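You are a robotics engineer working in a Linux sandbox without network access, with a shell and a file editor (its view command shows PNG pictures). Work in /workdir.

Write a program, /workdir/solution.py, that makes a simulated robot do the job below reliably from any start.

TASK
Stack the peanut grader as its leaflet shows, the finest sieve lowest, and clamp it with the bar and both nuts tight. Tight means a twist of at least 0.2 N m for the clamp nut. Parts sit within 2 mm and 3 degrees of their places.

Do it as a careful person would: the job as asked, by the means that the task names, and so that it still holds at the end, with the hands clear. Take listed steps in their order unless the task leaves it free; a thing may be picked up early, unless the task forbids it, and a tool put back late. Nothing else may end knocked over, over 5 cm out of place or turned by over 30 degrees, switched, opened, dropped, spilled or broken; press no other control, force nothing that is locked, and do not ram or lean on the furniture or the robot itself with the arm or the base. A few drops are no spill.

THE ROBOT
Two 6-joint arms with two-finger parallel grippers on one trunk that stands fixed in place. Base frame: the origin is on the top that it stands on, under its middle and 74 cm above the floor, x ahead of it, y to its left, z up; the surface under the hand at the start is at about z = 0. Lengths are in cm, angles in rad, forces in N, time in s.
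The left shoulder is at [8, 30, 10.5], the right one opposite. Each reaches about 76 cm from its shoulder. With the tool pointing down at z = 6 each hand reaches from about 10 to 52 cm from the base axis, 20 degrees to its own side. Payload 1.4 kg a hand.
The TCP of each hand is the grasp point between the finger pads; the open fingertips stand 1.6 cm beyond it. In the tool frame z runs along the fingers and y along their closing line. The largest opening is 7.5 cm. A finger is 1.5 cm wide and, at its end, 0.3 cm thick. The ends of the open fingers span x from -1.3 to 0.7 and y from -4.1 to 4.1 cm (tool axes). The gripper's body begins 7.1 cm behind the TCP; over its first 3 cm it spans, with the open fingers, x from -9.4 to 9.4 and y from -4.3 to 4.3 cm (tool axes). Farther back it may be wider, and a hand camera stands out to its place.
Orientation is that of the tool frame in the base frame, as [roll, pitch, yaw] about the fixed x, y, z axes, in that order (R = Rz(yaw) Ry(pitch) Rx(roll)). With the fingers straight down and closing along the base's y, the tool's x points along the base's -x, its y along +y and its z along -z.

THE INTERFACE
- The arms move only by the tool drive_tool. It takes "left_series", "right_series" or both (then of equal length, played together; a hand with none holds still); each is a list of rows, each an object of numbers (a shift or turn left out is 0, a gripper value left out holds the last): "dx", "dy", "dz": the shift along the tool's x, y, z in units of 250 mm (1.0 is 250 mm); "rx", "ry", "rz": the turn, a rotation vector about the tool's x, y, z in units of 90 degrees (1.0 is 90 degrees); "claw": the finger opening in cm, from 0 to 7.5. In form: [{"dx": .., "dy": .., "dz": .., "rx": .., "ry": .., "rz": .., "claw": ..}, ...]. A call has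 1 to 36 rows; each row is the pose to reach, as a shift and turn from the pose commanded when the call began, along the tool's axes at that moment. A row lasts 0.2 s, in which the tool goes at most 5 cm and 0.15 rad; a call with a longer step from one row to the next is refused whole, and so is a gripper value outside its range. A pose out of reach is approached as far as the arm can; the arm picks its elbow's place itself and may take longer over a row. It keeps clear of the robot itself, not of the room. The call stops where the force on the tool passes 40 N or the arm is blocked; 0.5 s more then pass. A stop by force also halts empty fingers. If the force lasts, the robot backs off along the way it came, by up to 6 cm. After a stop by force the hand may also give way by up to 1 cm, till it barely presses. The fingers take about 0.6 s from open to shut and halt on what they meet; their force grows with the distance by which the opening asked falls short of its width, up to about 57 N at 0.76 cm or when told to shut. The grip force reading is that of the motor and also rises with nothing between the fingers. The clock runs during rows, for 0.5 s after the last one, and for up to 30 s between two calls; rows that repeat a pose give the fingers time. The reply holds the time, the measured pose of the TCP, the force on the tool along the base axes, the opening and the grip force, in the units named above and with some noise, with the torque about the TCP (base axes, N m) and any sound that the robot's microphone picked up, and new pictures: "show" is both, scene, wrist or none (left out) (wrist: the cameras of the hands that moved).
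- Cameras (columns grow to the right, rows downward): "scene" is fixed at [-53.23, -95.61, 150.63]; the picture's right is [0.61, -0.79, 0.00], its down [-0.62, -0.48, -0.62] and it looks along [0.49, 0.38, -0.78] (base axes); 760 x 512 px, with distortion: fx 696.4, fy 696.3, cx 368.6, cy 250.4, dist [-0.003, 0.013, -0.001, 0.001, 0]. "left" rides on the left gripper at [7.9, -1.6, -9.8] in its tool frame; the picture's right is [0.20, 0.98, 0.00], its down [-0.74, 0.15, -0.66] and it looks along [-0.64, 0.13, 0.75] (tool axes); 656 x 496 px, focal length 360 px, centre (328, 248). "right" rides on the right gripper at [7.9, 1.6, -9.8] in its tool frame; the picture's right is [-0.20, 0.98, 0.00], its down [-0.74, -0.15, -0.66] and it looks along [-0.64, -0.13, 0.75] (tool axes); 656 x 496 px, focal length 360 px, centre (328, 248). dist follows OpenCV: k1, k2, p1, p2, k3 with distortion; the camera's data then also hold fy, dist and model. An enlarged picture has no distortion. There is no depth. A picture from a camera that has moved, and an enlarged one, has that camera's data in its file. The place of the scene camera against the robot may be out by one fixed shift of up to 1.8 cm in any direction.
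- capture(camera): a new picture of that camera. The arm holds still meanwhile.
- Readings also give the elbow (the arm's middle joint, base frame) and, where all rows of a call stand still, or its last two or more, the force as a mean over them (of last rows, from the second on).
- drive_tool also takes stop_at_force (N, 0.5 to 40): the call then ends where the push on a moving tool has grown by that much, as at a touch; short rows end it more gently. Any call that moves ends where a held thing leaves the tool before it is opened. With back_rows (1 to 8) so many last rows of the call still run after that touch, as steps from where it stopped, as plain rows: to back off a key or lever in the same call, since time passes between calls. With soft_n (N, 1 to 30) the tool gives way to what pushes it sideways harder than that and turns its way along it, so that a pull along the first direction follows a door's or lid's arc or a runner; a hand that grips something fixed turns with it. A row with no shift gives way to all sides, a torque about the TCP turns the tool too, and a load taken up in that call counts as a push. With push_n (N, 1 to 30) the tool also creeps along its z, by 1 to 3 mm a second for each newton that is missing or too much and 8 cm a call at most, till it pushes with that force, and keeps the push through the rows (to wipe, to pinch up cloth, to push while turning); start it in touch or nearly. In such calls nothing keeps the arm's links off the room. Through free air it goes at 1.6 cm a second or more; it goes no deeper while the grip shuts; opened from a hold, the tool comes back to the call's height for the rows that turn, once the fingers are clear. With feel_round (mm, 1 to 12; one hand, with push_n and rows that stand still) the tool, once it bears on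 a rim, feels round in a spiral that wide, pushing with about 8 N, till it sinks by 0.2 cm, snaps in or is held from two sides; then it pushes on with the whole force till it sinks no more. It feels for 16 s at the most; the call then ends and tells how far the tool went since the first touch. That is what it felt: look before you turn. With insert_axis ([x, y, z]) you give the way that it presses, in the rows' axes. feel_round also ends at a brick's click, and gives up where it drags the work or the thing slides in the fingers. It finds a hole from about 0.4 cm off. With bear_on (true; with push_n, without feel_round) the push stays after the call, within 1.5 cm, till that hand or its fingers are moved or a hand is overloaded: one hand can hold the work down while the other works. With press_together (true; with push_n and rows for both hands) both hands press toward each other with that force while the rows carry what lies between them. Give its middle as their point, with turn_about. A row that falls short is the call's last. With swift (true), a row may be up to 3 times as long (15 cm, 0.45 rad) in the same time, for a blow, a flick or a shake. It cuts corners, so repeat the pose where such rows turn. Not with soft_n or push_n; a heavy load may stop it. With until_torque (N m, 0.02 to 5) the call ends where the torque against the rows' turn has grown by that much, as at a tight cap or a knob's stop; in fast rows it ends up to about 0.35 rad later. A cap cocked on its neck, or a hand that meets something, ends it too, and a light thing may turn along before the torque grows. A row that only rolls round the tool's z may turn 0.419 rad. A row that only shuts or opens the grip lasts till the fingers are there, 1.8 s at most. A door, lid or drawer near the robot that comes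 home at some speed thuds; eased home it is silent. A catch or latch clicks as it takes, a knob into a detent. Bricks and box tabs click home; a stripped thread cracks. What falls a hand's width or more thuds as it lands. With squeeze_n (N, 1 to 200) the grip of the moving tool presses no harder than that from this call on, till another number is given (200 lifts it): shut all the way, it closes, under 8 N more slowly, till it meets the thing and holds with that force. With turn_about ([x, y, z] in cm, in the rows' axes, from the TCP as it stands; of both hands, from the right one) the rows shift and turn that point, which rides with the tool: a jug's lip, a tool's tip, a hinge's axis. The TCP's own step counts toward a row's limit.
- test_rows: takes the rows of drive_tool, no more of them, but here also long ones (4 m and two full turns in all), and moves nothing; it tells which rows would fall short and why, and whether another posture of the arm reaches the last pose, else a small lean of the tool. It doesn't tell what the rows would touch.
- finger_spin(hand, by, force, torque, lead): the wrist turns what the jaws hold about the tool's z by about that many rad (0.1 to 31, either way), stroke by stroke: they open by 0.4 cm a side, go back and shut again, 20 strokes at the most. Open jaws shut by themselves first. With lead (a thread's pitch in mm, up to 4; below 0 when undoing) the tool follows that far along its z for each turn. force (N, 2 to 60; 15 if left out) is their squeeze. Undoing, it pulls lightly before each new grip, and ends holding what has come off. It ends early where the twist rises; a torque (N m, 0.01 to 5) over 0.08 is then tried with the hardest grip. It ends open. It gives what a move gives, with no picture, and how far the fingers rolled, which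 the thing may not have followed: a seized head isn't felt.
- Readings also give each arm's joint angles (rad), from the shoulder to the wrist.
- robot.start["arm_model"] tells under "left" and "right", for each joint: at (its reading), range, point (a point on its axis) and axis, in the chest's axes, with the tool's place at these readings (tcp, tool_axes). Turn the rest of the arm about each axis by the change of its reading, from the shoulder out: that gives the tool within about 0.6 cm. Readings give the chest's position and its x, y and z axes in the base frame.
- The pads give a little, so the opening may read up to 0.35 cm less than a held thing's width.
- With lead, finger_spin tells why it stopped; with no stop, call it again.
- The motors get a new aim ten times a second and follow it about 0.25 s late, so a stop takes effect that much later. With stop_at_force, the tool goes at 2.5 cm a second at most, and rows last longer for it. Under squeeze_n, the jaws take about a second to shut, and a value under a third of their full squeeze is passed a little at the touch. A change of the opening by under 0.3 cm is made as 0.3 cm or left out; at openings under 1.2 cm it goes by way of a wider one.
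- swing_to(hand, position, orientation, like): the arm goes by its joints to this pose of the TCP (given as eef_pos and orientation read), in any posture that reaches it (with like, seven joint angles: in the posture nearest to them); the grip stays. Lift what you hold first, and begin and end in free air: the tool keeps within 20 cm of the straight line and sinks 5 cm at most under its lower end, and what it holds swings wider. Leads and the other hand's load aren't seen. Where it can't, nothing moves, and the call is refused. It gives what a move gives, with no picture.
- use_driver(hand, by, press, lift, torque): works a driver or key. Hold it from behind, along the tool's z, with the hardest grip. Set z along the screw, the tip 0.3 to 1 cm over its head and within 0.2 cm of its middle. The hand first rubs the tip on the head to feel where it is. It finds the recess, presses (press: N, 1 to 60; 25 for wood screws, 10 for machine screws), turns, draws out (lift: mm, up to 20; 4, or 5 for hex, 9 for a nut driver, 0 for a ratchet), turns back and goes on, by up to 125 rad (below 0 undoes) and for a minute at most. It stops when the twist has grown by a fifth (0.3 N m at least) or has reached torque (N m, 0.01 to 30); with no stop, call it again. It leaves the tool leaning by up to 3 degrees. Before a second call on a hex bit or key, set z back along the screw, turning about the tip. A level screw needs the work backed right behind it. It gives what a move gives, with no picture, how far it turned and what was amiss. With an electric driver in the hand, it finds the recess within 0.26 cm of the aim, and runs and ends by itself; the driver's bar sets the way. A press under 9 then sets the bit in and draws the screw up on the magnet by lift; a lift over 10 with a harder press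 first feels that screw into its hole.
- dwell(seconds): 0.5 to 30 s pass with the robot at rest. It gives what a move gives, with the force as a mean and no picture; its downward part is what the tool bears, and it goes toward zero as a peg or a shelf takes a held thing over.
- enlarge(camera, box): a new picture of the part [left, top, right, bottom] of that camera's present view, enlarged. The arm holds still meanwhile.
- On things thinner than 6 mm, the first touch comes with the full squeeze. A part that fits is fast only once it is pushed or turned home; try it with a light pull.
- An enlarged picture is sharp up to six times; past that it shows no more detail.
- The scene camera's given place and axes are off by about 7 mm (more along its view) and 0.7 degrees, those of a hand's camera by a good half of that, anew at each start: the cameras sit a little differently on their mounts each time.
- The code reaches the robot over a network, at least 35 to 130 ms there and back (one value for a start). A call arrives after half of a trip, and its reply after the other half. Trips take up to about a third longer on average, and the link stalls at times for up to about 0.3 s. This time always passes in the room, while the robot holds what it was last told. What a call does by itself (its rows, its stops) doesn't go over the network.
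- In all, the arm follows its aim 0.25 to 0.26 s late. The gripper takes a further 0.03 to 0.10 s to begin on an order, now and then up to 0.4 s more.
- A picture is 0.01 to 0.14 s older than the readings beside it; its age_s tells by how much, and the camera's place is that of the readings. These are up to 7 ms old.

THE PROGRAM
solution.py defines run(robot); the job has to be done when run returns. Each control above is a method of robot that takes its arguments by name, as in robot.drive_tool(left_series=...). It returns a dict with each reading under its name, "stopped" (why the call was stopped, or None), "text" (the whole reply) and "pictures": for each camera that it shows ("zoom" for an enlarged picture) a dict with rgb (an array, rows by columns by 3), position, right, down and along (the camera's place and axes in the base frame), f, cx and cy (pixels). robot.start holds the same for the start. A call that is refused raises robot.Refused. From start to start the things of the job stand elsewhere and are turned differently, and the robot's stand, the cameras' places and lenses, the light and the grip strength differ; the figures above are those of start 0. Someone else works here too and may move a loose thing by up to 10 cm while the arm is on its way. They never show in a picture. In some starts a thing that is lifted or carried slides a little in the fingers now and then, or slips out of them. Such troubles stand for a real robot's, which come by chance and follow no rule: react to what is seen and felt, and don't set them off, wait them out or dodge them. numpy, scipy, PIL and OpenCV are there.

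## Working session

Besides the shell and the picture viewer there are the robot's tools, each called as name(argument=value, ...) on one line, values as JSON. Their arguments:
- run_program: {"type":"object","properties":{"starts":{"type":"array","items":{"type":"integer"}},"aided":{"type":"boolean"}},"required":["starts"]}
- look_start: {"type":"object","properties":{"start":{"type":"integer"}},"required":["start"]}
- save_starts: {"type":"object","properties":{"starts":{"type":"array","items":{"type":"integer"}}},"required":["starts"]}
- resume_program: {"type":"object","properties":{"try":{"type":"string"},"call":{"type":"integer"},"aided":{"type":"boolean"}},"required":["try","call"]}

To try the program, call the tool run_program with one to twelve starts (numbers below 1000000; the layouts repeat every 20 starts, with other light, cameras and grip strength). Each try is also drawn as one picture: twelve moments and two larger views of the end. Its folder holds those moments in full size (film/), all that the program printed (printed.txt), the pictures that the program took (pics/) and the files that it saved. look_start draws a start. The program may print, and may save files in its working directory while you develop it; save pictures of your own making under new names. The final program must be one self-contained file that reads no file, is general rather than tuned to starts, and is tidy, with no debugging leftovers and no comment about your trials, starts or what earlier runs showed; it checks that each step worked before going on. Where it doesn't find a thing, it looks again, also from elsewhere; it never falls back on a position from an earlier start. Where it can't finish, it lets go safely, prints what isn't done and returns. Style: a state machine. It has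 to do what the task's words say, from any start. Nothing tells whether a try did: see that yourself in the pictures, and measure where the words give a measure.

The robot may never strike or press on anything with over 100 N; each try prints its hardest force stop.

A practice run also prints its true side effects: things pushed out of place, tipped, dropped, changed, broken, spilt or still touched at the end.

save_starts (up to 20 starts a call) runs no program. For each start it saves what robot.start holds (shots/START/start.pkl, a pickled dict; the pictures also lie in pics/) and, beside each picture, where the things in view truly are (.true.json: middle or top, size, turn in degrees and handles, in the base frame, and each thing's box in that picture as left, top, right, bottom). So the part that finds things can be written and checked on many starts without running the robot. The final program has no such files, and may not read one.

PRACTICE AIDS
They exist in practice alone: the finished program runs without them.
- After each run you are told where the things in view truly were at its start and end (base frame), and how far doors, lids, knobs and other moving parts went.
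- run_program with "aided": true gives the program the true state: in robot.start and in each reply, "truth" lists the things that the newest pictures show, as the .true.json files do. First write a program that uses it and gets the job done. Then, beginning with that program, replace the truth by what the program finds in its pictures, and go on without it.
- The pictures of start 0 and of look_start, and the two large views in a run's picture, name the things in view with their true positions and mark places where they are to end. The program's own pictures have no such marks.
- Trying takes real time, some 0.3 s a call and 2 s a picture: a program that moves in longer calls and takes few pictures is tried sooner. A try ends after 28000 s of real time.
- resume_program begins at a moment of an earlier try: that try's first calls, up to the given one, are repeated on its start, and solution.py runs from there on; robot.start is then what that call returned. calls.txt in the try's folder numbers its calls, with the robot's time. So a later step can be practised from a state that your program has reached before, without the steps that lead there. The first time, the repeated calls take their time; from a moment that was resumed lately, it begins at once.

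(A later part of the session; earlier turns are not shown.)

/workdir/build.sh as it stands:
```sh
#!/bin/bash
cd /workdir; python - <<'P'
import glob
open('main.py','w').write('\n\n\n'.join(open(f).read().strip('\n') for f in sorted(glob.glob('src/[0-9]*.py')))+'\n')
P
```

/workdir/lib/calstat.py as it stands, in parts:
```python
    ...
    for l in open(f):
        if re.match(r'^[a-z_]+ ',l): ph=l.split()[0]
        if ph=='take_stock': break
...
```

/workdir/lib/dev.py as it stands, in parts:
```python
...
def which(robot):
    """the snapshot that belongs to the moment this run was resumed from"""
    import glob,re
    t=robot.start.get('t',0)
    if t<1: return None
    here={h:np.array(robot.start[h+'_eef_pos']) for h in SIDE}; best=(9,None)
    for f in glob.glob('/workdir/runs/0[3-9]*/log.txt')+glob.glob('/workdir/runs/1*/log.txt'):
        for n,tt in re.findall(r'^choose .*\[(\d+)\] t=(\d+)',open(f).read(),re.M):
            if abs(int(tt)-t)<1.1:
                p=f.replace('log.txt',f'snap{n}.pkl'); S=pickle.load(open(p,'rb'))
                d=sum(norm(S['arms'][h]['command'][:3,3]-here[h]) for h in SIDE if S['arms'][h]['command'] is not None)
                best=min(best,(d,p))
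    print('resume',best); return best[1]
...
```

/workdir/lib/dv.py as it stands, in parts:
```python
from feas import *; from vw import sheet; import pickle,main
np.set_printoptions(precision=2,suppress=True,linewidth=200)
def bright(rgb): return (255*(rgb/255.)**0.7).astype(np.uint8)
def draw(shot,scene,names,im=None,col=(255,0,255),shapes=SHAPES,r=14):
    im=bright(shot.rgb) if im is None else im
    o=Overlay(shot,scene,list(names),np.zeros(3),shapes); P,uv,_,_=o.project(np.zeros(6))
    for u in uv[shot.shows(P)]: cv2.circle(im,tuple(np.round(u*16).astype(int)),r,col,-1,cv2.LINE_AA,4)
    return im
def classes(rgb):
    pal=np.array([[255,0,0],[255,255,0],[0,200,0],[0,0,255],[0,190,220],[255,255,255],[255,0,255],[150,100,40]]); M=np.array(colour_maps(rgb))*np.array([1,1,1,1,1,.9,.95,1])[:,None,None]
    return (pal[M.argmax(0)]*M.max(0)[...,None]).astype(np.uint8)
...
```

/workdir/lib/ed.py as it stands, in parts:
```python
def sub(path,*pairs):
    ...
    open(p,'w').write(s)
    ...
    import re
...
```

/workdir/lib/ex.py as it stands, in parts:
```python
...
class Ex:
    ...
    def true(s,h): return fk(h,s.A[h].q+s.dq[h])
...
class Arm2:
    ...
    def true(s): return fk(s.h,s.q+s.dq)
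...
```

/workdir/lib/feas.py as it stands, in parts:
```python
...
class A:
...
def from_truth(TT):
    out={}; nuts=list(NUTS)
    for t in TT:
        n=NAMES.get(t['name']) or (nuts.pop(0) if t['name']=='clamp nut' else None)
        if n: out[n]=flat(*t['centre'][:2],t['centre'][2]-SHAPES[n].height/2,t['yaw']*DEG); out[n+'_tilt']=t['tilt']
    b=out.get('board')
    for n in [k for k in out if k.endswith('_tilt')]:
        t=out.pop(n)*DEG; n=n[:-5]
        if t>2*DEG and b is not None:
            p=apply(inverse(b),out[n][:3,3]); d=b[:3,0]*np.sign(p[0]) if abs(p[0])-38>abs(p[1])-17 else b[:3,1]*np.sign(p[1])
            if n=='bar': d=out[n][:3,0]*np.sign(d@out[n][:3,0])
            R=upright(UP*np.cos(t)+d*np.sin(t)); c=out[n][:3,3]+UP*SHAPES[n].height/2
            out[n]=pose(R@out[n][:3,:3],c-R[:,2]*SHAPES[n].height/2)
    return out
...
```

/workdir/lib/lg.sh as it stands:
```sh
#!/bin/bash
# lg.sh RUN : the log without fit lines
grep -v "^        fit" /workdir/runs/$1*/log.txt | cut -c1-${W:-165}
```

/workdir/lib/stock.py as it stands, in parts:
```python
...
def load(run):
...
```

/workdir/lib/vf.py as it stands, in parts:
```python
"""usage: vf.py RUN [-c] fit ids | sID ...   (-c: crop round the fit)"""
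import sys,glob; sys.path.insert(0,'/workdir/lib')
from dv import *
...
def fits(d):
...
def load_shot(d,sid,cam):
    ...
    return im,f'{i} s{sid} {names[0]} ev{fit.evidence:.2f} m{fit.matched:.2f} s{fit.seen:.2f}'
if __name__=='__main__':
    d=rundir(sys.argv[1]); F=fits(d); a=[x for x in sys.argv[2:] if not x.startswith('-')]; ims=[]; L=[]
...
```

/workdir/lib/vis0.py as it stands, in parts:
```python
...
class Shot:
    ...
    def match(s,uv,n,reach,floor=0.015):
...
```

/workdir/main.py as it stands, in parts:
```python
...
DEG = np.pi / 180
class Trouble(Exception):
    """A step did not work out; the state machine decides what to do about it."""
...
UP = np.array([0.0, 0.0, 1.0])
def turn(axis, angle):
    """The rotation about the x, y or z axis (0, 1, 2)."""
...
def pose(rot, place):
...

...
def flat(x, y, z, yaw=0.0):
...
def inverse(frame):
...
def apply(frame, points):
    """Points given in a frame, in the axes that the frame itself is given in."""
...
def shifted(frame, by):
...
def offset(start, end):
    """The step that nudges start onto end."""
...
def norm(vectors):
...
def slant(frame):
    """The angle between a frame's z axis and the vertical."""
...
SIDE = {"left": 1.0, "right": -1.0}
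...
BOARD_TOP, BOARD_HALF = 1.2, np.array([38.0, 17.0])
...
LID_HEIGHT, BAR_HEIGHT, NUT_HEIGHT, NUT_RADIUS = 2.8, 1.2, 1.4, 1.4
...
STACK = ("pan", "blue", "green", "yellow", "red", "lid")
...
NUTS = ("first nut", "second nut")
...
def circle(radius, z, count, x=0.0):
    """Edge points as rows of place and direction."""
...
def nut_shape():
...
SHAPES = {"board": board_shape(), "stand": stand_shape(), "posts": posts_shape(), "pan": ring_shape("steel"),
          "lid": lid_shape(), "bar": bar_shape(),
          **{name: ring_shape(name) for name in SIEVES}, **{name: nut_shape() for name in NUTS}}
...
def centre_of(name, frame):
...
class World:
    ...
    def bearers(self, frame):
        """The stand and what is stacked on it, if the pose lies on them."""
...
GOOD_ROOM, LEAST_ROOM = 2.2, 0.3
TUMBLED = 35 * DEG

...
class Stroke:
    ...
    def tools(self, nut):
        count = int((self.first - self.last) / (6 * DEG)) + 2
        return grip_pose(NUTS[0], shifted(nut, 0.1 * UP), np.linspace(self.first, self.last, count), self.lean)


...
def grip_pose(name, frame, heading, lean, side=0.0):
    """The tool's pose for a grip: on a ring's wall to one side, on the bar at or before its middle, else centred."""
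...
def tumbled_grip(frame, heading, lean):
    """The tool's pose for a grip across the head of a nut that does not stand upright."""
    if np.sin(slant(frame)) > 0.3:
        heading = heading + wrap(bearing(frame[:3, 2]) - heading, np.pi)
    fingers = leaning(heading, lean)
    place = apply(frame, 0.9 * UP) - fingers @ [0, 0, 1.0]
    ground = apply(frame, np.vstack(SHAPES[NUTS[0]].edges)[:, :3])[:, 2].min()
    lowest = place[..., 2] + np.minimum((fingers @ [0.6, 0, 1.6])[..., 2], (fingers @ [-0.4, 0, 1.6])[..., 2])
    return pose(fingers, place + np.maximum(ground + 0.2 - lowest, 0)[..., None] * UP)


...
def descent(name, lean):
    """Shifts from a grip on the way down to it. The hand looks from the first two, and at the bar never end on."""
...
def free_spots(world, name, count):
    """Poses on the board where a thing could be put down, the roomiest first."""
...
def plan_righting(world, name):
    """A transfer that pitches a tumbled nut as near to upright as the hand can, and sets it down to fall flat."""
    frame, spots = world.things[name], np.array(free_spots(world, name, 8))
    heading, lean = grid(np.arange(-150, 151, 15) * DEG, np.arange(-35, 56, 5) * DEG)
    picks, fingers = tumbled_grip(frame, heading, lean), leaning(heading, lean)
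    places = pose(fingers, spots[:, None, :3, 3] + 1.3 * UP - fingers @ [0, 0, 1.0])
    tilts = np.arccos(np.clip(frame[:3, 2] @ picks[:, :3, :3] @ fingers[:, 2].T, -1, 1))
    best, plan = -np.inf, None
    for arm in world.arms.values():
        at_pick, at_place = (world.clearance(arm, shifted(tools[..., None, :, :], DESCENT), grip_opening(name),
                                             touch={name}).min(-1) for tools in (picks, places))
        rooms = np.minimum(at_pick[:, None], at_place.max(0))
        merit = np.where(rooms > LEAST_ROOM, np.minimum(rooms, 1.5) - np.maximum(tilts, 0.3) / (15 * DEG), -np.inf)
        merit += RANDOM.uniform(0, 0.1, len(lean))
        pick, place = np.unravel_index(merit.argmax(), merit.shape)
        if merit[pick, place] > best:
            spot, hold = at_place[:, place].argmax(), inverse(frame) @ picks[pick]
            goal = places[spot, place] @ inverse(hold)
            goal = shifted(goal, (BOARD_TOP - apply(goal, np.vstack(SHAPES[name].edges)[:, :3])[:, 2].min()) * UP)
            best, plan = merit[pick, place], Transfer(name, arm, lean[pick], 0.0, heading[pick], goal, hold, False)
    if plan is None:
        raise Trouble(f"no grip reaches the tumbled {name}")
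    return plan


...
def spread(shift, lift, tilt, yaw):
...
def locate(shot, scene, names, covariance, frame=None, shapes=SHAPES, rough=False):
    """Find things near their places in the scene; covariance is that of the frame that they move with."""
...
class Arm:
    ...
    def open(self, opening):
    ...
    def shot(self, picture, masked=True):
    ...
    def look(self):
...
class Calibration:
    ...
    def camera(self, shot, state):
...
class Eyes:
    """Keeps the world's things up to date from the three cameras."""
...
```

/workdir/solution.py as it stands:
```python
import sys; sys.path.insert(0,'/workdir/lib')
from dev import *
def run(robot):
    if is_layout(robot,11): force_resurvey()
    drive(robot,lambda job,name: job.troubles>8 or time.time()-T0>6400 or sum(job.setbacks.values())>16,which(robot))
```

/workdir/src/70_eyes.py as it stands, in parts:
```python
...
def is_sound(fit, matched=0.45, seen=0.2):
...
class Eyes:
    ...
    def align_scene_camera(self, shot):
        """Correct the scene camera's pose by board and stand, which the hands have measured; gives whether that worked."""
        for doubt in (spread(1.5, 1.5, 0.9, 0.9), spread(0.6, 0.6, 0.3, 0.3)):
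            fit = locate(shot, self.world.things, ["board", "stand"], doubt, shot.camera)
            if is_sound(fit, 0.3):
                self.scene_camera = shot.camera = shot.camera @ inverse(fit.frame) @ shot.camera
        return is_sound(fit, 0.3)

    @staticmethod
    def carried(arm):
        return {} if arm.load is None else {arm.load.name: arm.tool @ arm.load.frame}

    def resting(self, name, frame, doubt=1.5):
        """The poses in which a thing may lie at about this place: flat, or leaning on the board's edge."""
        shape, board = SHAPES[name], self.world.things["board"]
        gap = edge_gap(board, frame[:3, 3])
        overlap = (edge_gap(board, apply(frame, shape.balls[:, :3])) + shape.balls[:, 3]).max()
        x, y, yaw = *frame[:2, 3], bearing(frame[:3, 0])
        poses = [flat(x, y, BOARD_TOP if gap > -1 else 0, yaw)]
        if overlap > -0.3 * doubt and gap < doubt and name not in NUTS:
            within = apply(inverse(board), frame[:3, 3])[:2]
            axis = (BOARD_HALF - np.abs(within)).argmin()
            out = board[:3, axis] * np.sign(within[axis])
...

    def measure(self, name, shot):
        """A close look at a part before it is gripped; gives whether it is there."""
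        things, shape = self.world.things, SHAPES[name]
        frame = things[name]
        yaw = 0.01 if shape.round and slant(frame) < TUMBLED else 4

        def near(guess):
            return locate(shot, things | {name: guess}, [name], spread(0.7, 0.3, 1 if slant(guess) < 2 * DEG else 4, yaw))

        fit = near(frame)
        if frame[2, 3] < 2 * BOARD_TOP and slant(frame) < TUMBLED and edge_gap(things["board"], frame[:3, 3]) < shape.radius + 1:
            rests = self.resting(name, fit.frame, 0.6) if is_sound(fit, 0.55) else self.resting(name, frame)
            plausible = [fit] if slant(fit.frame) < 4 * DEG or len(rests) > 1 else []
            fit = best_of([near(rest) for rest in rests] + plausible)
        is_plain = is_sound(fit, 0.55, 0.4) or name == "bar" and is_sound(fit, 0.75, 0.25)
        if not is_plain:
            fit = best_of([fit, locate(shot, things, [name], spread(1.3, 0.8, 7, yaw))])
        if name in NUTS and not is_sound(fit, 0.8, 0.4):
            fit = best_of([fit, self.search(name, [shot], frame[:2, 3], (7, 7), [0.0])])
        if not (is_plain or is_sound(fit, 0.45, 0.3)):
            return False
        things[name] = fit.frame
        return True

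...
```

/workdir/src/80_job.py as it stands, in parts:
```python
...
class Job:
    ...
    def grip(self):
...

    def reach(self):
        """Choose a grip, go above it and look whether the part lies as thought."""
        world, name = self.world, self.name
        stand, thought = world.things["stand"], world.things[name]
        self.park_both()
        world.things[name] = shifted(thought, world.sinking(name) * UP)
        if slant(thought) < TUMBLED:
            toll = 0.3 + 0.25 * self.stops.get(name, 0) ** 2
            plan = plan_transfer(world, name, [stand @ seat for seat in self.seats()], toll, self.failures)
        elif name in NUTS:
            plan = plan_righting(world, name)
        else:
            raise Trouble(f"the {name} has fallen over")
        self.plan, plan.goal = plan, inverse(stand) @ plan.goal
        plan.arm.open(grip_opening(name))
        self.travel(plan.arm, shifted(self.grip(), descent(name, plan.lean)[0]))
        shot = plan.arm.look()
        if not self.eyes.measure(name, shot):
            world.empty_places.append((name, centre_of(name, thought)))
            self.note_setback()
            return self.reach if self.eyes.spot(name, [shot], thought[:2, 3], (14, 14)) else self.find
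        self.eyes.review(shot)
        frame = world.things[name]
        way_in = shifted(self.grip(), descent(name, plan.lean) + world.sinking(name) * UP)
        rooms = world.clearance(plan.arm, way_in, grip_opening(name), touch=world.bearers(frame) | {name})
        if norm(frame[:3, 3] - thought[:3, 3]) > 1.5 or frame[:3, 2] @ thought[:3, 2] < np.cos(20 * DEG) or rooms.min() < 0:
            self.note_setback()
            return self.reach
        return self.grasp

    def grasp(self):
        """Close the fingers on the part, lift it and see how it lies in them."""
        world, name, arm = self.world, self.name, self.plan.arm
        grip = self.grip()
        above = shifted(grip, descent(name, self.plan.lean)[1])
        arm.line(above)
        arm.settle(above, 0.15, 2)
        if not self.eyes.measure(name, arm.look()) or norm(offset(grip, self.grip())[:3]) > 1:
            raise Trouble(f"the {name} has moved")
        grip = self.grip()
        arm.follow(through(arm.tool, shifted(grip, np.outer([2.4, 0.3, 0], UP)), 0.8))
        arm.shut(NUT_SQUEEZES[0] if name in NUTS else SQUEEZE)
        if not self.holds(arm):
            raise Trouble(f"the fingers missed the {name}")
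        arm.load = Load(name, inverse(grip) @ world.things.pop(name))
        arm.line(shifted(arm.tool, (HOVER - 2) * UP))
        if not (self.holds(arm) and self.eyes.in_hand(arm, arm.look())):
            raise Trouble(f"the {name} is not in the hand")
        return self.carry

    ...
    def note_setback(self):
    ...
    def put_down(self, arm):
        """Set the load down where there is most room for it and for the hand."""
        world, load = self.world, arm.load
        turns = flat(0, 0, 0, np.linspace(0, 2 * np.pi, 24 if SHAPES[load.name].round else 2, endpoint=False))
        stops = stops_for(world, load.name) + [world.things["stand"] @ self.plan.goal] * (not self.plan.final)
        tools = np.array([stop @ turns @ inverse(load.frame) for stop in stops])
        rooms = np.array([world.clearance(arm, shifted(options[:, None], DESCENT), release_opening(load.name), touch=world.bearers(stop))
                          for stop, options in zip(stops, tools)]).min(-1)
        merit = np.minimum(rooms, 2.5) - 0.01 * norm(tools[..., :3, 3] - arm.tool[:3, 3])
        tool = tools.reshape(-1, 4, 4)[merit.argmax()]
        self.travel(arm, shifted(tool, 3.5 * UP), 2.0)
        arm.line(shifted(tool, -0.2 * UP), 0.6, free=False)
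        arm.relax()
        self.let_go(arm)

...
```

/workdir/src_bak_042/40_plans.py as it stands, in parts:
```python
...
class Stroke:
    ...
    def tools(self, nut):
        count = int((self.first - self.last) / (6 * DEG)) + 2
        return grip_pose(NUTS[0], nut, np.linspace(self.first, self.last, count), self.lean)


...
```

```bash
cd /workdir; PYTHONPATH=lib python - <<'P'
from ed import *
sub('40_plans','grip_pose(NUTS[0], shifted(nut, 0.1 * UP), np.linspace','grip_pose(NUTS[0], nut, np.linspace')
P
./build.sh; cat > lib/nutflip.py <<'P'
import sys,glob,re; sys.path.insert(0,'/workdir/lib')
from vf import *
import main as m
from multiprocessing import Pool
if 'bore' in sys.argv:
    for n in NUTS:
        s=nut_shape(); SHAPES[n]=replace(s,edges=s.edges+[circle(0.42,0.03,10)])
def work(d):
    F=fits(d); ph=None; seen=set(); out=[]
    for l in open(d+'/log.txt'):
        if re.match(r'^[a-z_]+ ',l): ph=l.split()[0]; shut=False
        if 'shut [' in l: shut=True
        x=re.match(r'\s+fit (\d+) s(\d+) (first|second) nut',l)
        if not x or ph not in('reach','grasp','release') or shut or x[2] in seen: continue
        seen.add(x[2]); sid,cam,scene,names,cov,frame,shapes,fit=F[int(x[1])]; sh=load_shot(d,sid,cam); name=names[0]
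        if frame is not None or fit.seen<0.4: continue
        tr=[t for t in sh.meta['truth'] or [] if t['name']=='clamp nut' and norm(np.array(t['centre'])-fit.frame[:3,3])<3.5]
        if not tr: continue
        def near(g): return locate(sh,scene|{name:g},[name],spread(0.7,0.3,1 if np.sin(slant(g))<0.04 else 4,0.01 if np.sin(slant(g))<0.5 else 4))
        a=near(fit.frame); b=near(a.frame@pose(turn(0,np.pi),[0,0,NUT_HEIGHT+0.4*np.sin(slant(a.frame))]))
        ray=sh.camera[:3,3]-a.frame[:3,3]
        out.append((d.split('/')[-1],sid,ph,tr[0]['tilt'],slant(a.frame)/DEG,np.degrees(np.arcsin(ray[2]/norm(ray))),a.merit,b.merit,a.closeness,b.closeness,a.matched,b.matched))
    return out
if __name__=='__main__':
    R=sum(Pool(2).map(work,sorted(glob.glob('/workdir/runs/04[025]_*')+glob.glob('/workdir/runs/039_*'))),[])
    ok=[r for r in R if r[3]<20 and r[4]<20]
    dm=np.array([(r[7]-r[6],r[9]-r[8],r[11]-r[10]) for r in ok]); print(len(ok),'upright: flipped minus own (merit, closeness, matched) percentiles 50,90,97,100\n',np.percentile(dm,[50,90,97,100],axis=0).round(2))
    for r in R:
        if not(r[3]<20 and r[4]<20) or r[9]-r[8]>0.03: print(*r[:3],*['%.2f'%v for v in r[3:]])
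P
export OMP_NUM_THREADS=1 OPENBLAS_NUM_THREADS=1; time python lib/nutflip.py; python lib/nutflip.py bore
```

```text
152 upright: flipped minus own (merit, closeness, matched) percentiles 50,90,97,100
 [[-0.45 -0.44 -0.17]
 [ 0.02 -0.01 -0.01]
 [ 0.23  0.13  0.07]
 [ 0.48  0.47  0.14]]
039_start50 72 reach 0.00 0.98 13.16 1.69 1.92 1.68 1.82 0.52 0.52
039_start50 108 reach 0.00 1.26 12.32 1.70 2.01 1.71 1.86 0.46 0.55
039_start55 129 reach 0.00 0.52 9.33 1.54 1.78 1.41 1.54 0.38 0.40
039_start68 105 reach 0.00 0.48 11.14 2.13 2.32 2.06 2.10 0.66 0.67
040_start62 108 reach 0.00 1.19 28.65 2.45 2.51 2.03 2.10 0.58 0.65
040_start62 141 reach 0.00 1.21 28.07 2.34 2.37 1.97 2.01 0.53 0.55
040_start78 108 reach 0.00 1.34 13.33 2.03 2.23 1.83 1.97 0.74 0.73
042_start105 42 reach 0.00 1.48 27.56 0.60 0.90 0.81 1.14 0.37 0.50
042_start112 118 reach 0.00 2.05 10.67 2.16 2.31 1.94 2.03 0.51 0.59
042_start112 195 grasp 0.00 1.55 -1.47 1.98 2.47 1.60 2.07 0.76 0.77
042_start113 186 reach 90.00 94.01 31.79 2.83 2.98 2.29 2.45 0.73 0.79
042_start113 187 reach 90.00 92.92 42.53 3.09 3.14 2.57 2.61 0.84 0.84
042_start113 188 grasp 90.00 93.23 37.35 3.08 3.23 2.52 2.70 0.80 0.87
042_start113 190 release 180.00 0.66 84.67 3.02 2.87 2.73 2.65 0.96 0.95
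042_start113 191 reach 180.00 1.33 37.15 2.96 3.13 2.49 2.68 0.79 0.90
042_start113 192 reach 180.00 174.67 83.45 2.33 2.26 2.12 1.96 0.81 0.70
042_start113 193 grasp 180.00 178.88 84.70 2.58 3.04 2.54 2.65 0.92 0.92
042_start113 195 release 90.00 0.41 16.78 1.70 1.56 1.25 1.17 0.45 0.43
042_start113 196 reach 90.00 22.10 33.44 1.94 2.08 1.50 1.65 0.44 0.56
042_start113 197 reach 90.00 88.51 84.66 2.76 2.30 2.37 1.94 0.79 0.69
042_start113 198 grasp 90.00 86.53 83.70 2.61 2.18 2.23 1.87 0.74 0.64
042_start113 199 reach 90.00 86.38 83.51 2.68 2.40 2.29 2.03 0.74 0.68
042_start113 200 grasp 90.00 85.93 83.10 2.81 2.54 2.38 2.13 0.82 0.73
042_start117 30 reach 0.00 1.86 12.82 1.62 1.70 1.32 1.43 0.60 0.60
042_start126 109 reach 0.00 1.54 8.88 1.80 2.20 1.78 1.85 0.51 0.49
045_start109 156 reach 61.00 157.68 41.29 1.88 2.08 1.50 1.65 0.46 0.54
045_start109 157 reach 61.00 22.02 44.89 2.11 2.03 1.67 1.56 0.56 0.49
045_start109 158 reach 61.00 110.00 49.42 2.07 2.28 1.68 1.87 0.57 0.62
045_start109 159 reach 61.00 118.87 37.06 2.63 2.65 2.11 2.13 0.66 0.69
045_start109 160 grasp 61.00 122.23 30.93 2.73 2.73 2.21 2.21 0.66 0.74
045_start109 162 release 180.00 0.55 84.61 2.87 2.52 2.71 2.51 0.98 0.94
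045_start109 163 reach 180.00 1.95 36.33 3.04 3.09 2.58 2.65 0.84 0.86
045_start109 164 grasp 180.00 1.67 30.75 2.65 2.96 2.19 2.51 0.66 0.83
045_start143 226 reach 0.00 177.24 26.04 2.55 3.12 2.08 2.64 0.67 0.89
152 upright: flipped minus own (merit, closeness, matched) percentiles 50,90,97,100
 [[-0.62 -0.61 -0.23]
 [ 0.02 -0.06 -0.03]
 [ 0.29  0.14  0.04]
 [ 0.65  0.59  0.12]]
039_start50 72 reach 0.00 0.98 13.16 1.69 1.96 1.68 1.85 0.52 0.56
039_start50 108 reach 0.00 1.26 12.32 1.70 2.00 1.71 1.81 0.46 0.53
039_start55 129 reach 0.00 0.52 9.33 1.54 1.86 1.41 1.64 0.38 0.44
040_start78 108 reach 0.00 1.34 13.33 2.03 2.23 1.83 1.92 0.74 0.66
042_start112 118 reach 0.00 2.05 10.67 2.16 2.47 1.94 2.15 0.51 0.63
042_start112 195 grasp 0.00 1.48 -1.45 1.82 2.46 1.46 2.05 0.78 0.75
042_start113 71 reach 0.00 0.26 13.33 2.18 2.30 1.88 1.95 0.53 0.58
042_start113 186 reach 90.00 94.01 31.79 2.83 2.98 2.29 2.45 0.73 0.81
042_start113 187 reach 90.00 92.92 42.53 3.09 3.09 2.57 2.57 0.84 0.84
042_start113 188 grasp 90.00 93.23 37.35 3.08 3.07 2.52 2.55 0.80 0.82
042_start113 190 release 180.00 0.79 84.36 3.06 2.56 2.59 2.17 0.87 0.74
042_start113 191 reach 180.00 1.33 37.15 2.96 3.06 2.49 2.58 0.79 0.84
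042_start113 192 reach 180.00 172.05 83.46 2.21 2.75 2.10 2.62 0.79 0.95
042_start113 193 grasp 180.00 178.40 84.70 2.53 2.95 2.49 2.57 0.89 0.88
042_start113 195 release 90.00 0.41 16.78 1.70 1.53 1.25 1.16 0.45 0.39
042_start113 196 reach 90.00 22.10 33.44 1.94 1.92 1.50 1.46 0.44 0.50
042_start113 197 reach 90.00 88.41 84.66 2.73 2.31 2.33 1.95 0.77 0.68
042_start113 198 grasp 90.00 86.51 83.70 2.62 2.17 2.23 1.86 0.74 0.64
042_start113 199 reach 90.00 86.41 83.51 2.65 2.40 2.28 2.03 0.74 0.68
042_start113 200 grasp 90.00 86.11 83.11 2.78 2.48 2.39 2.07 0.84 0.72
042_start117 30 reach 0.00 1.86 12.82 1.62 1.82 1.32 1.54 0.60 0.60
042_start126 109 reach 0.00 1.54 8.88 1.80 2.23 1.78 1.90 0.51 0.52
045_start109 156 reach 61.00 159.35 41.14 1.82 2.02 1.44 1.61 0.47 0.50
045_start109 157 reach 61.00 22.02 44.89 2.11 1.96 1.67 1.49 0.56 0.47
045_start109 158 reach 61.00 110.00 49.42 2.07 2.20 1.68 1.83 0.57 0.61
045_start109 159 reach 61.00 118.87 37.06 2.63 2.65 2.11 2.13 0.66 0.68
045_start109 160 grasp 61.00 122.23 30.93 2.73 2.66 2.21 2.14 0.66 0.69
045_start109 162 release 180.00 0.66 84.62 2.72 2.43 2.56 2.41 0.92 0.87
045_start109 163 reach 180.00 1.95 36.33 3.04 3.10 2.58 2.62 0.84 0.85
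045_start109 164 grasp 180.00 1.67 30.75 2.65 2.97 2.19 2.52 0.66 0.84
045_start142 108 reach 0.00 0.65 12.06 1.84 2.00 1.66 1.74 0.62 0.64
045_start143 226 reach 0.00 177.28 26.02 2.38 3.12 1.91 2.64 0.60 0.89
real	0m16.328s
user	0m26.935s
sys	0m1.819s
```

```bash
cd /workdir; python - <<'P'
import json
for k in range(20):
    T=json.load(open(f'shots/{k}/pics/000_scene.true.json'))['things']
    print(k,[(t['name'],t['tilt']) for t in T if t['tilt']>1 and 'leaflet' not in t['name']],'nuts',sum(t['name']=='clamp nut' for t in T),[ (t['centre'][:2],t['yaw']) for t in T if t['name']=='grader stand'])
P
sed -n 56,64p src/30_world.py; grep -n "def centre_of" -A4 src/*; grep -n "def slant" -A3 src/*; W=150 lib/lg.sh 042_start113 | grep -n "nut" | grep "plan\|^reach" | head; W=150 lib/lg.sh 045_start143 | grep  "nut" | grep "plan\|^reach\|^find"
```

```text
0 [] nuts 2 [([35.7, -25.6], -92.0)]
1 [] nuts 2 [([35.4, -6.5], 179.0)]
2 [('yellow sieve', 15)] nuts 2 [([37.0, -15.0], -90.0)]
3 [] nuts 2 [([40.1, -14.3], -48.0)]
4 [('clamp bar', 10)] nuts 2 [([37.0, 0.0], -90.0)]
5 [] nuts 2 [([42.2, 2.8], -81.0)]
6 [('blue sieve', 9)] nuts 2 [([44.4, 0.1], -96.0)]
7 [('grader lid', 15)] nuts 2 [([42.0, 1.1], -91.0)]
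8 [('catch pan', 11)] nuts 1 [([43.8, 5.6], -91.0)]
9 [('clamp nut', 65)] nuts 2 [([43.3, -3.4], 5.0)]
10 [('red sieve', 13)] nuts 2 [([43.9, 0.8], -84.0)]
11 [('clamp bar', 11)] nuts 2 [([35.1, -0.6], -88.0)]
12 [('grader lid', 10)] nuts 2 [([41.5, 6.8], -177.0)]
13 [('grader lid', 13), ('clamp nut', 90)] nuts 2 [([37.7, 1.9], -5.0)]
14 [('blue sieve', 12), ('red sieve', 14)] nuts 2 [([38.2, -1.5], 88.0)]
15 [] nuts 2 [([39.6, -11.8], -51.0)]
16 [('blue sieve', 10)] nuts 2 [([36.4, -1.3], -89.0)]
17 [] nuts 2 [([37.7, 0.1], -159.0)]
18 [('blue sieve', 11)] nuts 2 [([36.0, -20.3], -90.0)]
19 [] nuts 2 [([36.8, -0.4], -90.0)]
        return free

    def sinking(self, name):
        """How far a thing seems to be sunk into the board or the table, which is an error of sight."""
        balls = SHAPES[name].balls
        points = apply(self.things[name], balls[:, :3])
        ground = BOARD_TOP * (edge_gap(self.things["board"], points) > 0.5)
        return max(0.0, (ground + balls[:, 3] - points[:, 2]).max())

src/20_shapes.py:187:def centre_of(name, frame):
src/20_shapes.py-188-    return apply(frame, SHAPES[name].height / 2 * UP)
src/20_shapes.py-189-
src/20_shapes.py-190-
src/20_shapes.py-191-def edge_gap(board, points):
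src/10_geometry.py:86:def slant(frame):
src/10_geometry.py-87-    """The angle between a frame's z axis and the vertical."""
src/10_geometry.py-88-    return np.arccos(np.clip(frame[..., 2, 2], -1, 1))
src/10_geometry.py-89-
229:    plan first nut left lean 35 side 0.0 pick -55 place [-25.  35.] final True goal [30.7   2.53 20.4 ] slant 0
400:    plan second nut left lean 40 side 0.0 pick 30 place [ 60. -30.] final False goal [36.37 16.01  1.5 ] slant 22
402:    plan second nut left lean 25 side 0.0 pick -75 place [120. -35.] final False goal [24.01 21.27  1.64] slant 32
411:    plan second nut left lean 40 side 0.0 pick 10 place [-30.  40.] final False goal [37.71  1.8  20.4 ] slant 0
413:    plan second nut left lean -35 side 0.0 pick -150 place [-15.  50.] final False goal [ 23.4  -14.     2.63] slant 93
422:    plan second nut left lean 40 side 0.0 pick -80 place [-30.  40.] final False goal [37.71  1.8  20.4 ] slant 0
424:    plan second nut right lean -30 side 0.0 pick -105 place [-30.  45.] final False goal [ 27.71 -14.08   1.4 ] slant 14
430:    plan second nut right lean -30 side 0.0 pick -90 place [90. 40.] final False goal [ 27.8  -24.45   1.43] slant 16
439:    plan second nut right lean 50 side 0.0 pick 90 place [80. 50.] final True goal [44.49  1.24 20.4 ] slant 0
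reach first nut [582] t=978 cpu=86 real=1663
    plan first nut right lean 35 side 0.0 pick -35 place [45. 35.] final True goal [ 44.92 -20.76  20.4 ] slant 0
reach second nut [810] t=1428 cpu=94 real=2697
    plan second nut right lean 35 side 0.0 pick 55 place [55. 35.] final True goal [ 35.97 -10.15  20.4 ] slant 0
reach second nut [814] t=1440 cpu=95 real=2707
    plan second nut left lean 45 side 0.0 pick 15 place [-150.  -35.] final False goal [22.29 11.3   2.55] slant 87
reach second nut [819] t=1455 cpu=96 real=2719
    plan second nut right lean 35 side 0.0 pick 10 place [55. 35.] final True goal [ 35.97 -10.15  20.4 ] slant 0
```

```bash
cd /workdir; PYTHONPATH=lib python - <<'P'
from ed import *
sub('20_shapes','''def edge_gap(board, points):''','''def bottom_of(name, frame):
    return apply(frame, np.vstack(SHAPES[name].edges)[:, :3])[:, 2].min()


def overturned(nut):
    """The pose in which a nut looks much the same, but has its boss on the other side."""
    return nut @ pose(turn(0, np.pi), (NUT_HEIGHT + 0.4 * np.sin(slant(nut))) * UP)


def edge_gap(board, points):''')
sub('40_plans','''    ground = apply(frame, np.vstack(SHAPES[NUTS[0]].edges)[:, :3])[:, 2].min()
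''','''    ground = bottom_of(NUTS[0], frame)
''',
'''(BOARD_TOP - apply(goal, np.vstack(SHAPES[name].edges)[:, :3])[:, 2].min()) * UP)''','''(BOARD_TOP - bottom_of(name, goal)) * UP)''')
sub('70_eyes','''        if not (is_plain or is_sound(fit, 0.45, 0.3)):
            return False
''','''        if name in NUTS and self.shows_boss(shot, fit.frame):
            other = near(overturned(fit.frame))
            fit = other if is_sound(other, 0.5, 0.4) and other.closeness > fit.closeness + 0.06 else fit
        if not (is_plain or is_sound(fit, 0.45, 0.3)):
            return False
''',
'''    def measure(self, name, shot):''','''    @staticmethod
    def shows_boss(shot, nut):
        """Whether a shot can tell on which side a nut has its boss: not from low down, nor along the nut's axis."""
        ray = shot.camera[:3, 3] - nut[:3, 3]
        return ray[2] > np.sin(20 * DEG) * norm(ray) and abs(ray @ nut[:3, 2]) < np.cos(25 * DEG) * norm(ray)

    def measure(self, name, shot):''')
sub('80_job','''        if norm(frame[:3, 3] - thought[:3, 3]) > 1.5 or frame[:3, 2] @ thought[:3, 2] < np.cos(20 * DEG) or rooms.min() < 0:
''','''        if not self.lies_as(thought, 1.5) or rooms.min() < 0:
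''',
'''    def reach(self):''','''    def lies_as(self, thought, tolerance):
        frame = self.world.things[self.name]
        return norm(frame[:3, 3] - thought[:3, 3]) < tolerance and frame[:3, 2] @ thought[:3, 2] > np.cos(20 * DEG)

    def reach(self):''',
'''        frame = world.things[name]
        way_in''','''        way_in''',
'''touch=world.bearers(frame) | {name})
        if not self.lies_as''','''touch=world.bearers(world.things[name]) | {name})
        if not self.lies_as''',
'''        grip = self.grip()
        above = shifted(grip, descent(name, self.plan.lean)[1])
''','''        thought, above = world.things[name], shifted(self.grip(), descent(name, self.plan.lean)[1])
''',
'''        if not self.eyes.measure(name, arm.look()) or norm(offset(grip, self.grip())[:3]) > 1:
            raise Trouble(f"the {name} has moved")
''','''        if not self.eyes.measure(name, arm.look()):
            raise Trouble(f"the {name} has moved")
        if not self.lies_as(thought, 1.0):
            self.note_setback()
            return self.reach
''',
'''            self.note_setback()
            world.things[name] = flat(*centre_of(name, world.things[name])[:2], BOARD_TOP)
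''','''            self.note_setback()
            if slant(plan.goal) < ON_ITS_SIDE:
                world.things[name] = flat(*centre_of(name, world.things[name])[:2], BOARD_TOP)
''',
'''        tools = np.array([stop @ turns @ inverse(load.frame) for stop in stops])
''','''        held = pose((arm.tool @ load.frame)[:3, :3], np.zeros(3))
        if load.name in NUTS and slant(held) > TUMBLED:
            stops, turns = free_spots(world, load.name, 10), turns @ shifted(held, -bottom_of(load.name, held) * UP)
        tools = np.array([stop @ turns @ inverse(load.frame) for stop in stops])
''')
sub('40_plans','TUMBLED = 35 * DEG','TUMBLED, ON_ITS_SIDE = 35 * DEG, 70 * DEG')
P
./build.sh; sed -n '/    def measure/,/return True/p' src/70_eyes.py;  sed -n '/    def lies_as/,/return self.carry/p' src/80_job.py
```

```text
    def measure(self, name, shot):
        """A close look at a part before it is gripped; gives whether it is there."""
        things, shape = self.world.things, SHAPES[name]
        frame = things[name]
        yaw = 0.01 if shape.round and slant(frame) < TUMBLED else 4

        def near(guess):
            return locate(shot, things | {name: guess}, [name], spread(0.7, 0.3, 1 if slant(guess) < 2 * DEG else 4, yaw))

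        fit = near(frame)
        if frame[2, 3] < 2 * BOARD_TOP and slant(frame) < TUMBLED and edge_gap(things["board"], frame[:3, 3]) < shape.radius + 1:
            rests = self.resting(name, fit.frame, 0.6) if is_sound(fit, 0.55) else self.resting(name, frame)
            plausible = [fit] if slant(fit.frame) < 4 * DEG or len(rests) > 1 else []
            fit = best_of([near(rest) for rest in rests] + plausible)
        is_plain = is_sound(fit, 0.55, 0.4) or name == "bar" and is_sound(fit, 0.75, 0.25)
        if not is_plain:
            fit = best_of([fit, locate(shot, things, [name], spread(1.3, 0.8, 7, yaw))])
        if name in NUTS and not is_sound(fit, 0.8, 0.4):
            fit = best_of([fit, self.search(name, [shot], frame[:2, 3], (7, 7), [0.0])])
        if name in NUTS and self.shows_boss(shot, fit.frame):
            other = near(overturned(fit.frame))
            fit = other if is_sound(other, 0.5, 0.4) and other.closeness > fit.closeness + 0.06 else fit
        if not (is_plain or is_sound(fit, 0.45, 0.3)):
            return False
        things[name] = fit.frame
        return True
    def lies_as(self, thought, tolerance):
        frame = self.world.things[self.name]
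        return norm(frame[:3, 3] - thought[:3, 3]) < tolerance and frame[:3, 2] @ thought[:3, 2] > np.cos(20 * DEG)

    def reach(self):
        """Choose a grip, go above it and look whether the part lies as thought."""
        world, name = self.world, self.name
        stand, thought = world.things["stand"], world.things[name]
        self.park_both()
        world.things[name] = shifted(thought, world.sinking(name) * UP)
        if slant(thought) < TUMBLED:
            toll = 0.3 + 0.25 * self.stops.get(name, 0) ** 2
            plan = plan_transfer(world, name, [stand @ seat for seat in self.seats()], toll, self.failures)
        elif name in NUTS:
            plan = plan_righting(world, name)
        else:
            raise Trouble(f"the {name} has fallen over")
        self.plan, plan.goal = plan, inverse(stand) @ plan.goal
        plan.arm.open(grip_opening(name))
        self.travel(plan.arm, shifted(self.grip(), descent(name, plan.lean)[0]))
        shot = plan.arm.look()
        if not self.eyes.measure(name, shot):
            world.empty_places.append((name, centre_of(name, thought)))
            self.note_setback()
            return self.reach if self.eyes.spot(name, [shot], thought[:2, 3], (14, 14)) else self.find
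        self.eyes.review(shot)
        way_in = shifted(self.grip(), descent(name, plan.lean) + world.sinking(name) * UP)
        rooms = world.clearance(plan.arm, way_in, grip_opening(name), touch=world.bearers(world.things[name]) | {name})
        if not self.lies_as(thought, 1.5) or rooms.min() < 0:
            self.note_setback()
            return self.reach
        return self.grasp

    def grasp(self):
        """Close the fingers on the part, lift it and see how it lies in them."""
        world, name, arm = self.world, self.name, self.plan.arm
        thought, above = world.things[name], shifted(self.grip(), descent(name, self.plan.lean)[1])
        arm.line(above)
        arm.settle(above, 0.15, 2)
        if not self.eyes.measure(name, arm.look()):
            raise Trouble(f"the {name} has moved")
        if not self.lies_as(thought, 1.0):
            self.note_setback()
            return self.reach
        grip = self.grip()
        arm.follow(through(arm.tool, shifted(grip, np.outer([2.4, 0.3, 0], UP)), 0.8))
        arm.shut(NUT_SQUEEZES[0] if name in NUTS else SQUEEZE)
        if not self.holds(arm):
            raise Trouble(f"the fingers missed the {name}")
        arm.load = Load(name, inverse(grip) @ world.things.pop(name))
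        arm.line(shifted(arm.tool, (HOVER - 2) * UP))
        if not (self.holds(arm) and self.eyes.in_hand(arm, arm.look())):
            raise Trouble(f"the {name} is not in the hand")
        return self.carry
```

```bash
cd /workdir; PYTHONPATH=lib python - <<'P'
from ed import *
sub('70_eyes','''        if name in NUTS and self.shows_boss(shot, fit.frame):
            other = near(overturned(fit.frame))
            fit = other if is_sound(other, 0.5, 0.4) and other.closeness > fit.closeness + 0.06 else fit
''','''        if name in NUTS:
            other, doubt = near(overturned(fit.frame)), 0.03 if self.shows_boss(shot, fit.frame) else 1.0
            if is_sound(other, 0.45, 0.3):
                fit = max(fit, other, key=lambda fit: fit.closeness + doubt * fit.frame[:3, 2] @ frame[:3, 2])
''')
P
./build.sh; cat > lib/nutmeas.py <<'P'
import sys,glob,re; sys.path.insert(0,'/workdir/lib')
from vf import *
from feas import A
from multiprocessing import Pool
def work(d):
    F=fits(d); ph=None; seen=set(); out=[]
    for l in open(d+'/log.txt'):
        if re.match(r'^[a-z_]+ ',l): ph=l.split()[0]; shut=False; first=True
        if 'shut [' in l: shut=True
        x=re.match(r'\s+fit (\d+) s(\d+) (\w+ ?\w*) ev',l)
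        if not x: continue
        was,first=first,False
        if not was or x[3] not in NUTS or ph not in('reach','grasp','release') or shut: continue
        sid,cam,scene,names,cov,frame,shapes,fit=F[int(x[1])]; sh=load_shot(d,sid,cam); name=names[0]
        tr=[t for t in sh.meta['truth'] or [] if t['name']=='clamp nut' and norm(np.array(t['centre'])-fit.frame[:3,3])<3.5]
        if not tr: continue
        w=World({h:A(h) for h in SIDE}); w.things=dict(scene); w.built=[n for n in STACK+('bar',) if n in scene]
        e=Eyes.__new__(Eyes); e.world=w; ok=e.measure(name,sh)
        out.append((d.split('/')[-1],sid,ph,tr[0]['tilt'],round(slant(scene[name])/DEG),ok,round(slant(w.things[name])/DEG),(centre_of(name,w.things[name])-tr[0]['centre']).round(1)))
    return out
if __name__=='__main__':
    R=sum(Pool(2).map(work,sorted(glob.glob('/workdir/runs/04[025]_*')+glob.glob('/workdir/runs/039_*'))),[])
    print(len(R))
    for r in R:
        if r[3]>5 or r[4]>8 or r[6]>8 or not r[5]: print(*r)
P
export OMP_NUM_THREADS=1 OPENBLAS_NUM_THREADS=1; time python lib/nutmeas.py
```

```text
115
042_start113 186 reach 90 92 True 93 [ 0.5 -0.4 -0.3]
042_start113 187 reach 90 92 True 88 [ 0.1 -0.4 -0.3]
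042_start113 188 grasp 90 93 True 87 [-0.  -0.2 -0.4]
042_start113 190 release 180 0 True 0 [-0.   0.1 -0. ]
042_start113 191 reach 180 0 True 177 [-0.1  0.1  0.1]
042_start113 192 reach 180 178 True 176 [ 0.  -0.3  0.1]
042_start113 193 grasp 180 177 True 178 [ 0.  -0.   0.6]
042_start113 195 release 90 0 False 0 [-0.9 -0.2 -0.7]
042_start113 196 reach 90 19 True 89 [-0.5 -0.2  0.4]
042_start113 197 reach 90 89 True 89 [-0.9 -0.2  0.1]
042_start113 198 grasp 90 89 True 87 [-0.9 -0.1  0.2]
042_start113 199 reach 90 86 True 87 [-0.9 -0.1  0.2]
042_start113 200 grasp 90 87 True 86 [-0.8 -0.2  0.3]
045_start109 156 reach 61 150 True 21 [-1.9  1.2 -0.2]
045_start109 157 reach 61 21 True 60 [-1.8  1.2 -0.3]
045_start109 158 reach 61 118 True 64 [-1.9  1.2 -0.2]
045_start109 159 reach 61 110 True 119 [-1.5  1.2 -0. ]
045_start109 160 grasp 61 119 True 122 [-1.5  1.5 -0. ]
045_start109 162 release 180 0 True 0 [-1.6  0.7  0. ]
045_start109 163 reach 180 0 True 178 [-1.2  0.8  0.1]
045_start109 164 grasp 180 1 True 179 [-1.2  0.8  0.2]
045_start143 226 reach 0 167 True 2 [ 0.6 -1.1 -0.1]
real	0m17.190s
user	0m30.217s
sys	0m1.391s
```

```bash
cd /workdir; cp -r src src_bak_046; cp dev_driver.py solution.py; sed -i 's/>5400/>6400/' solution.py; cat solution.py
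```

```text
import sys; sys.path.insert(0,'/workdir/lib')
from dev import *
def run(robot):
    drive(robot,lambda job,name: job.troubles>8 or time.time()-T0>6400 or sum(job.setbacks.values())>16,which(robot))
```

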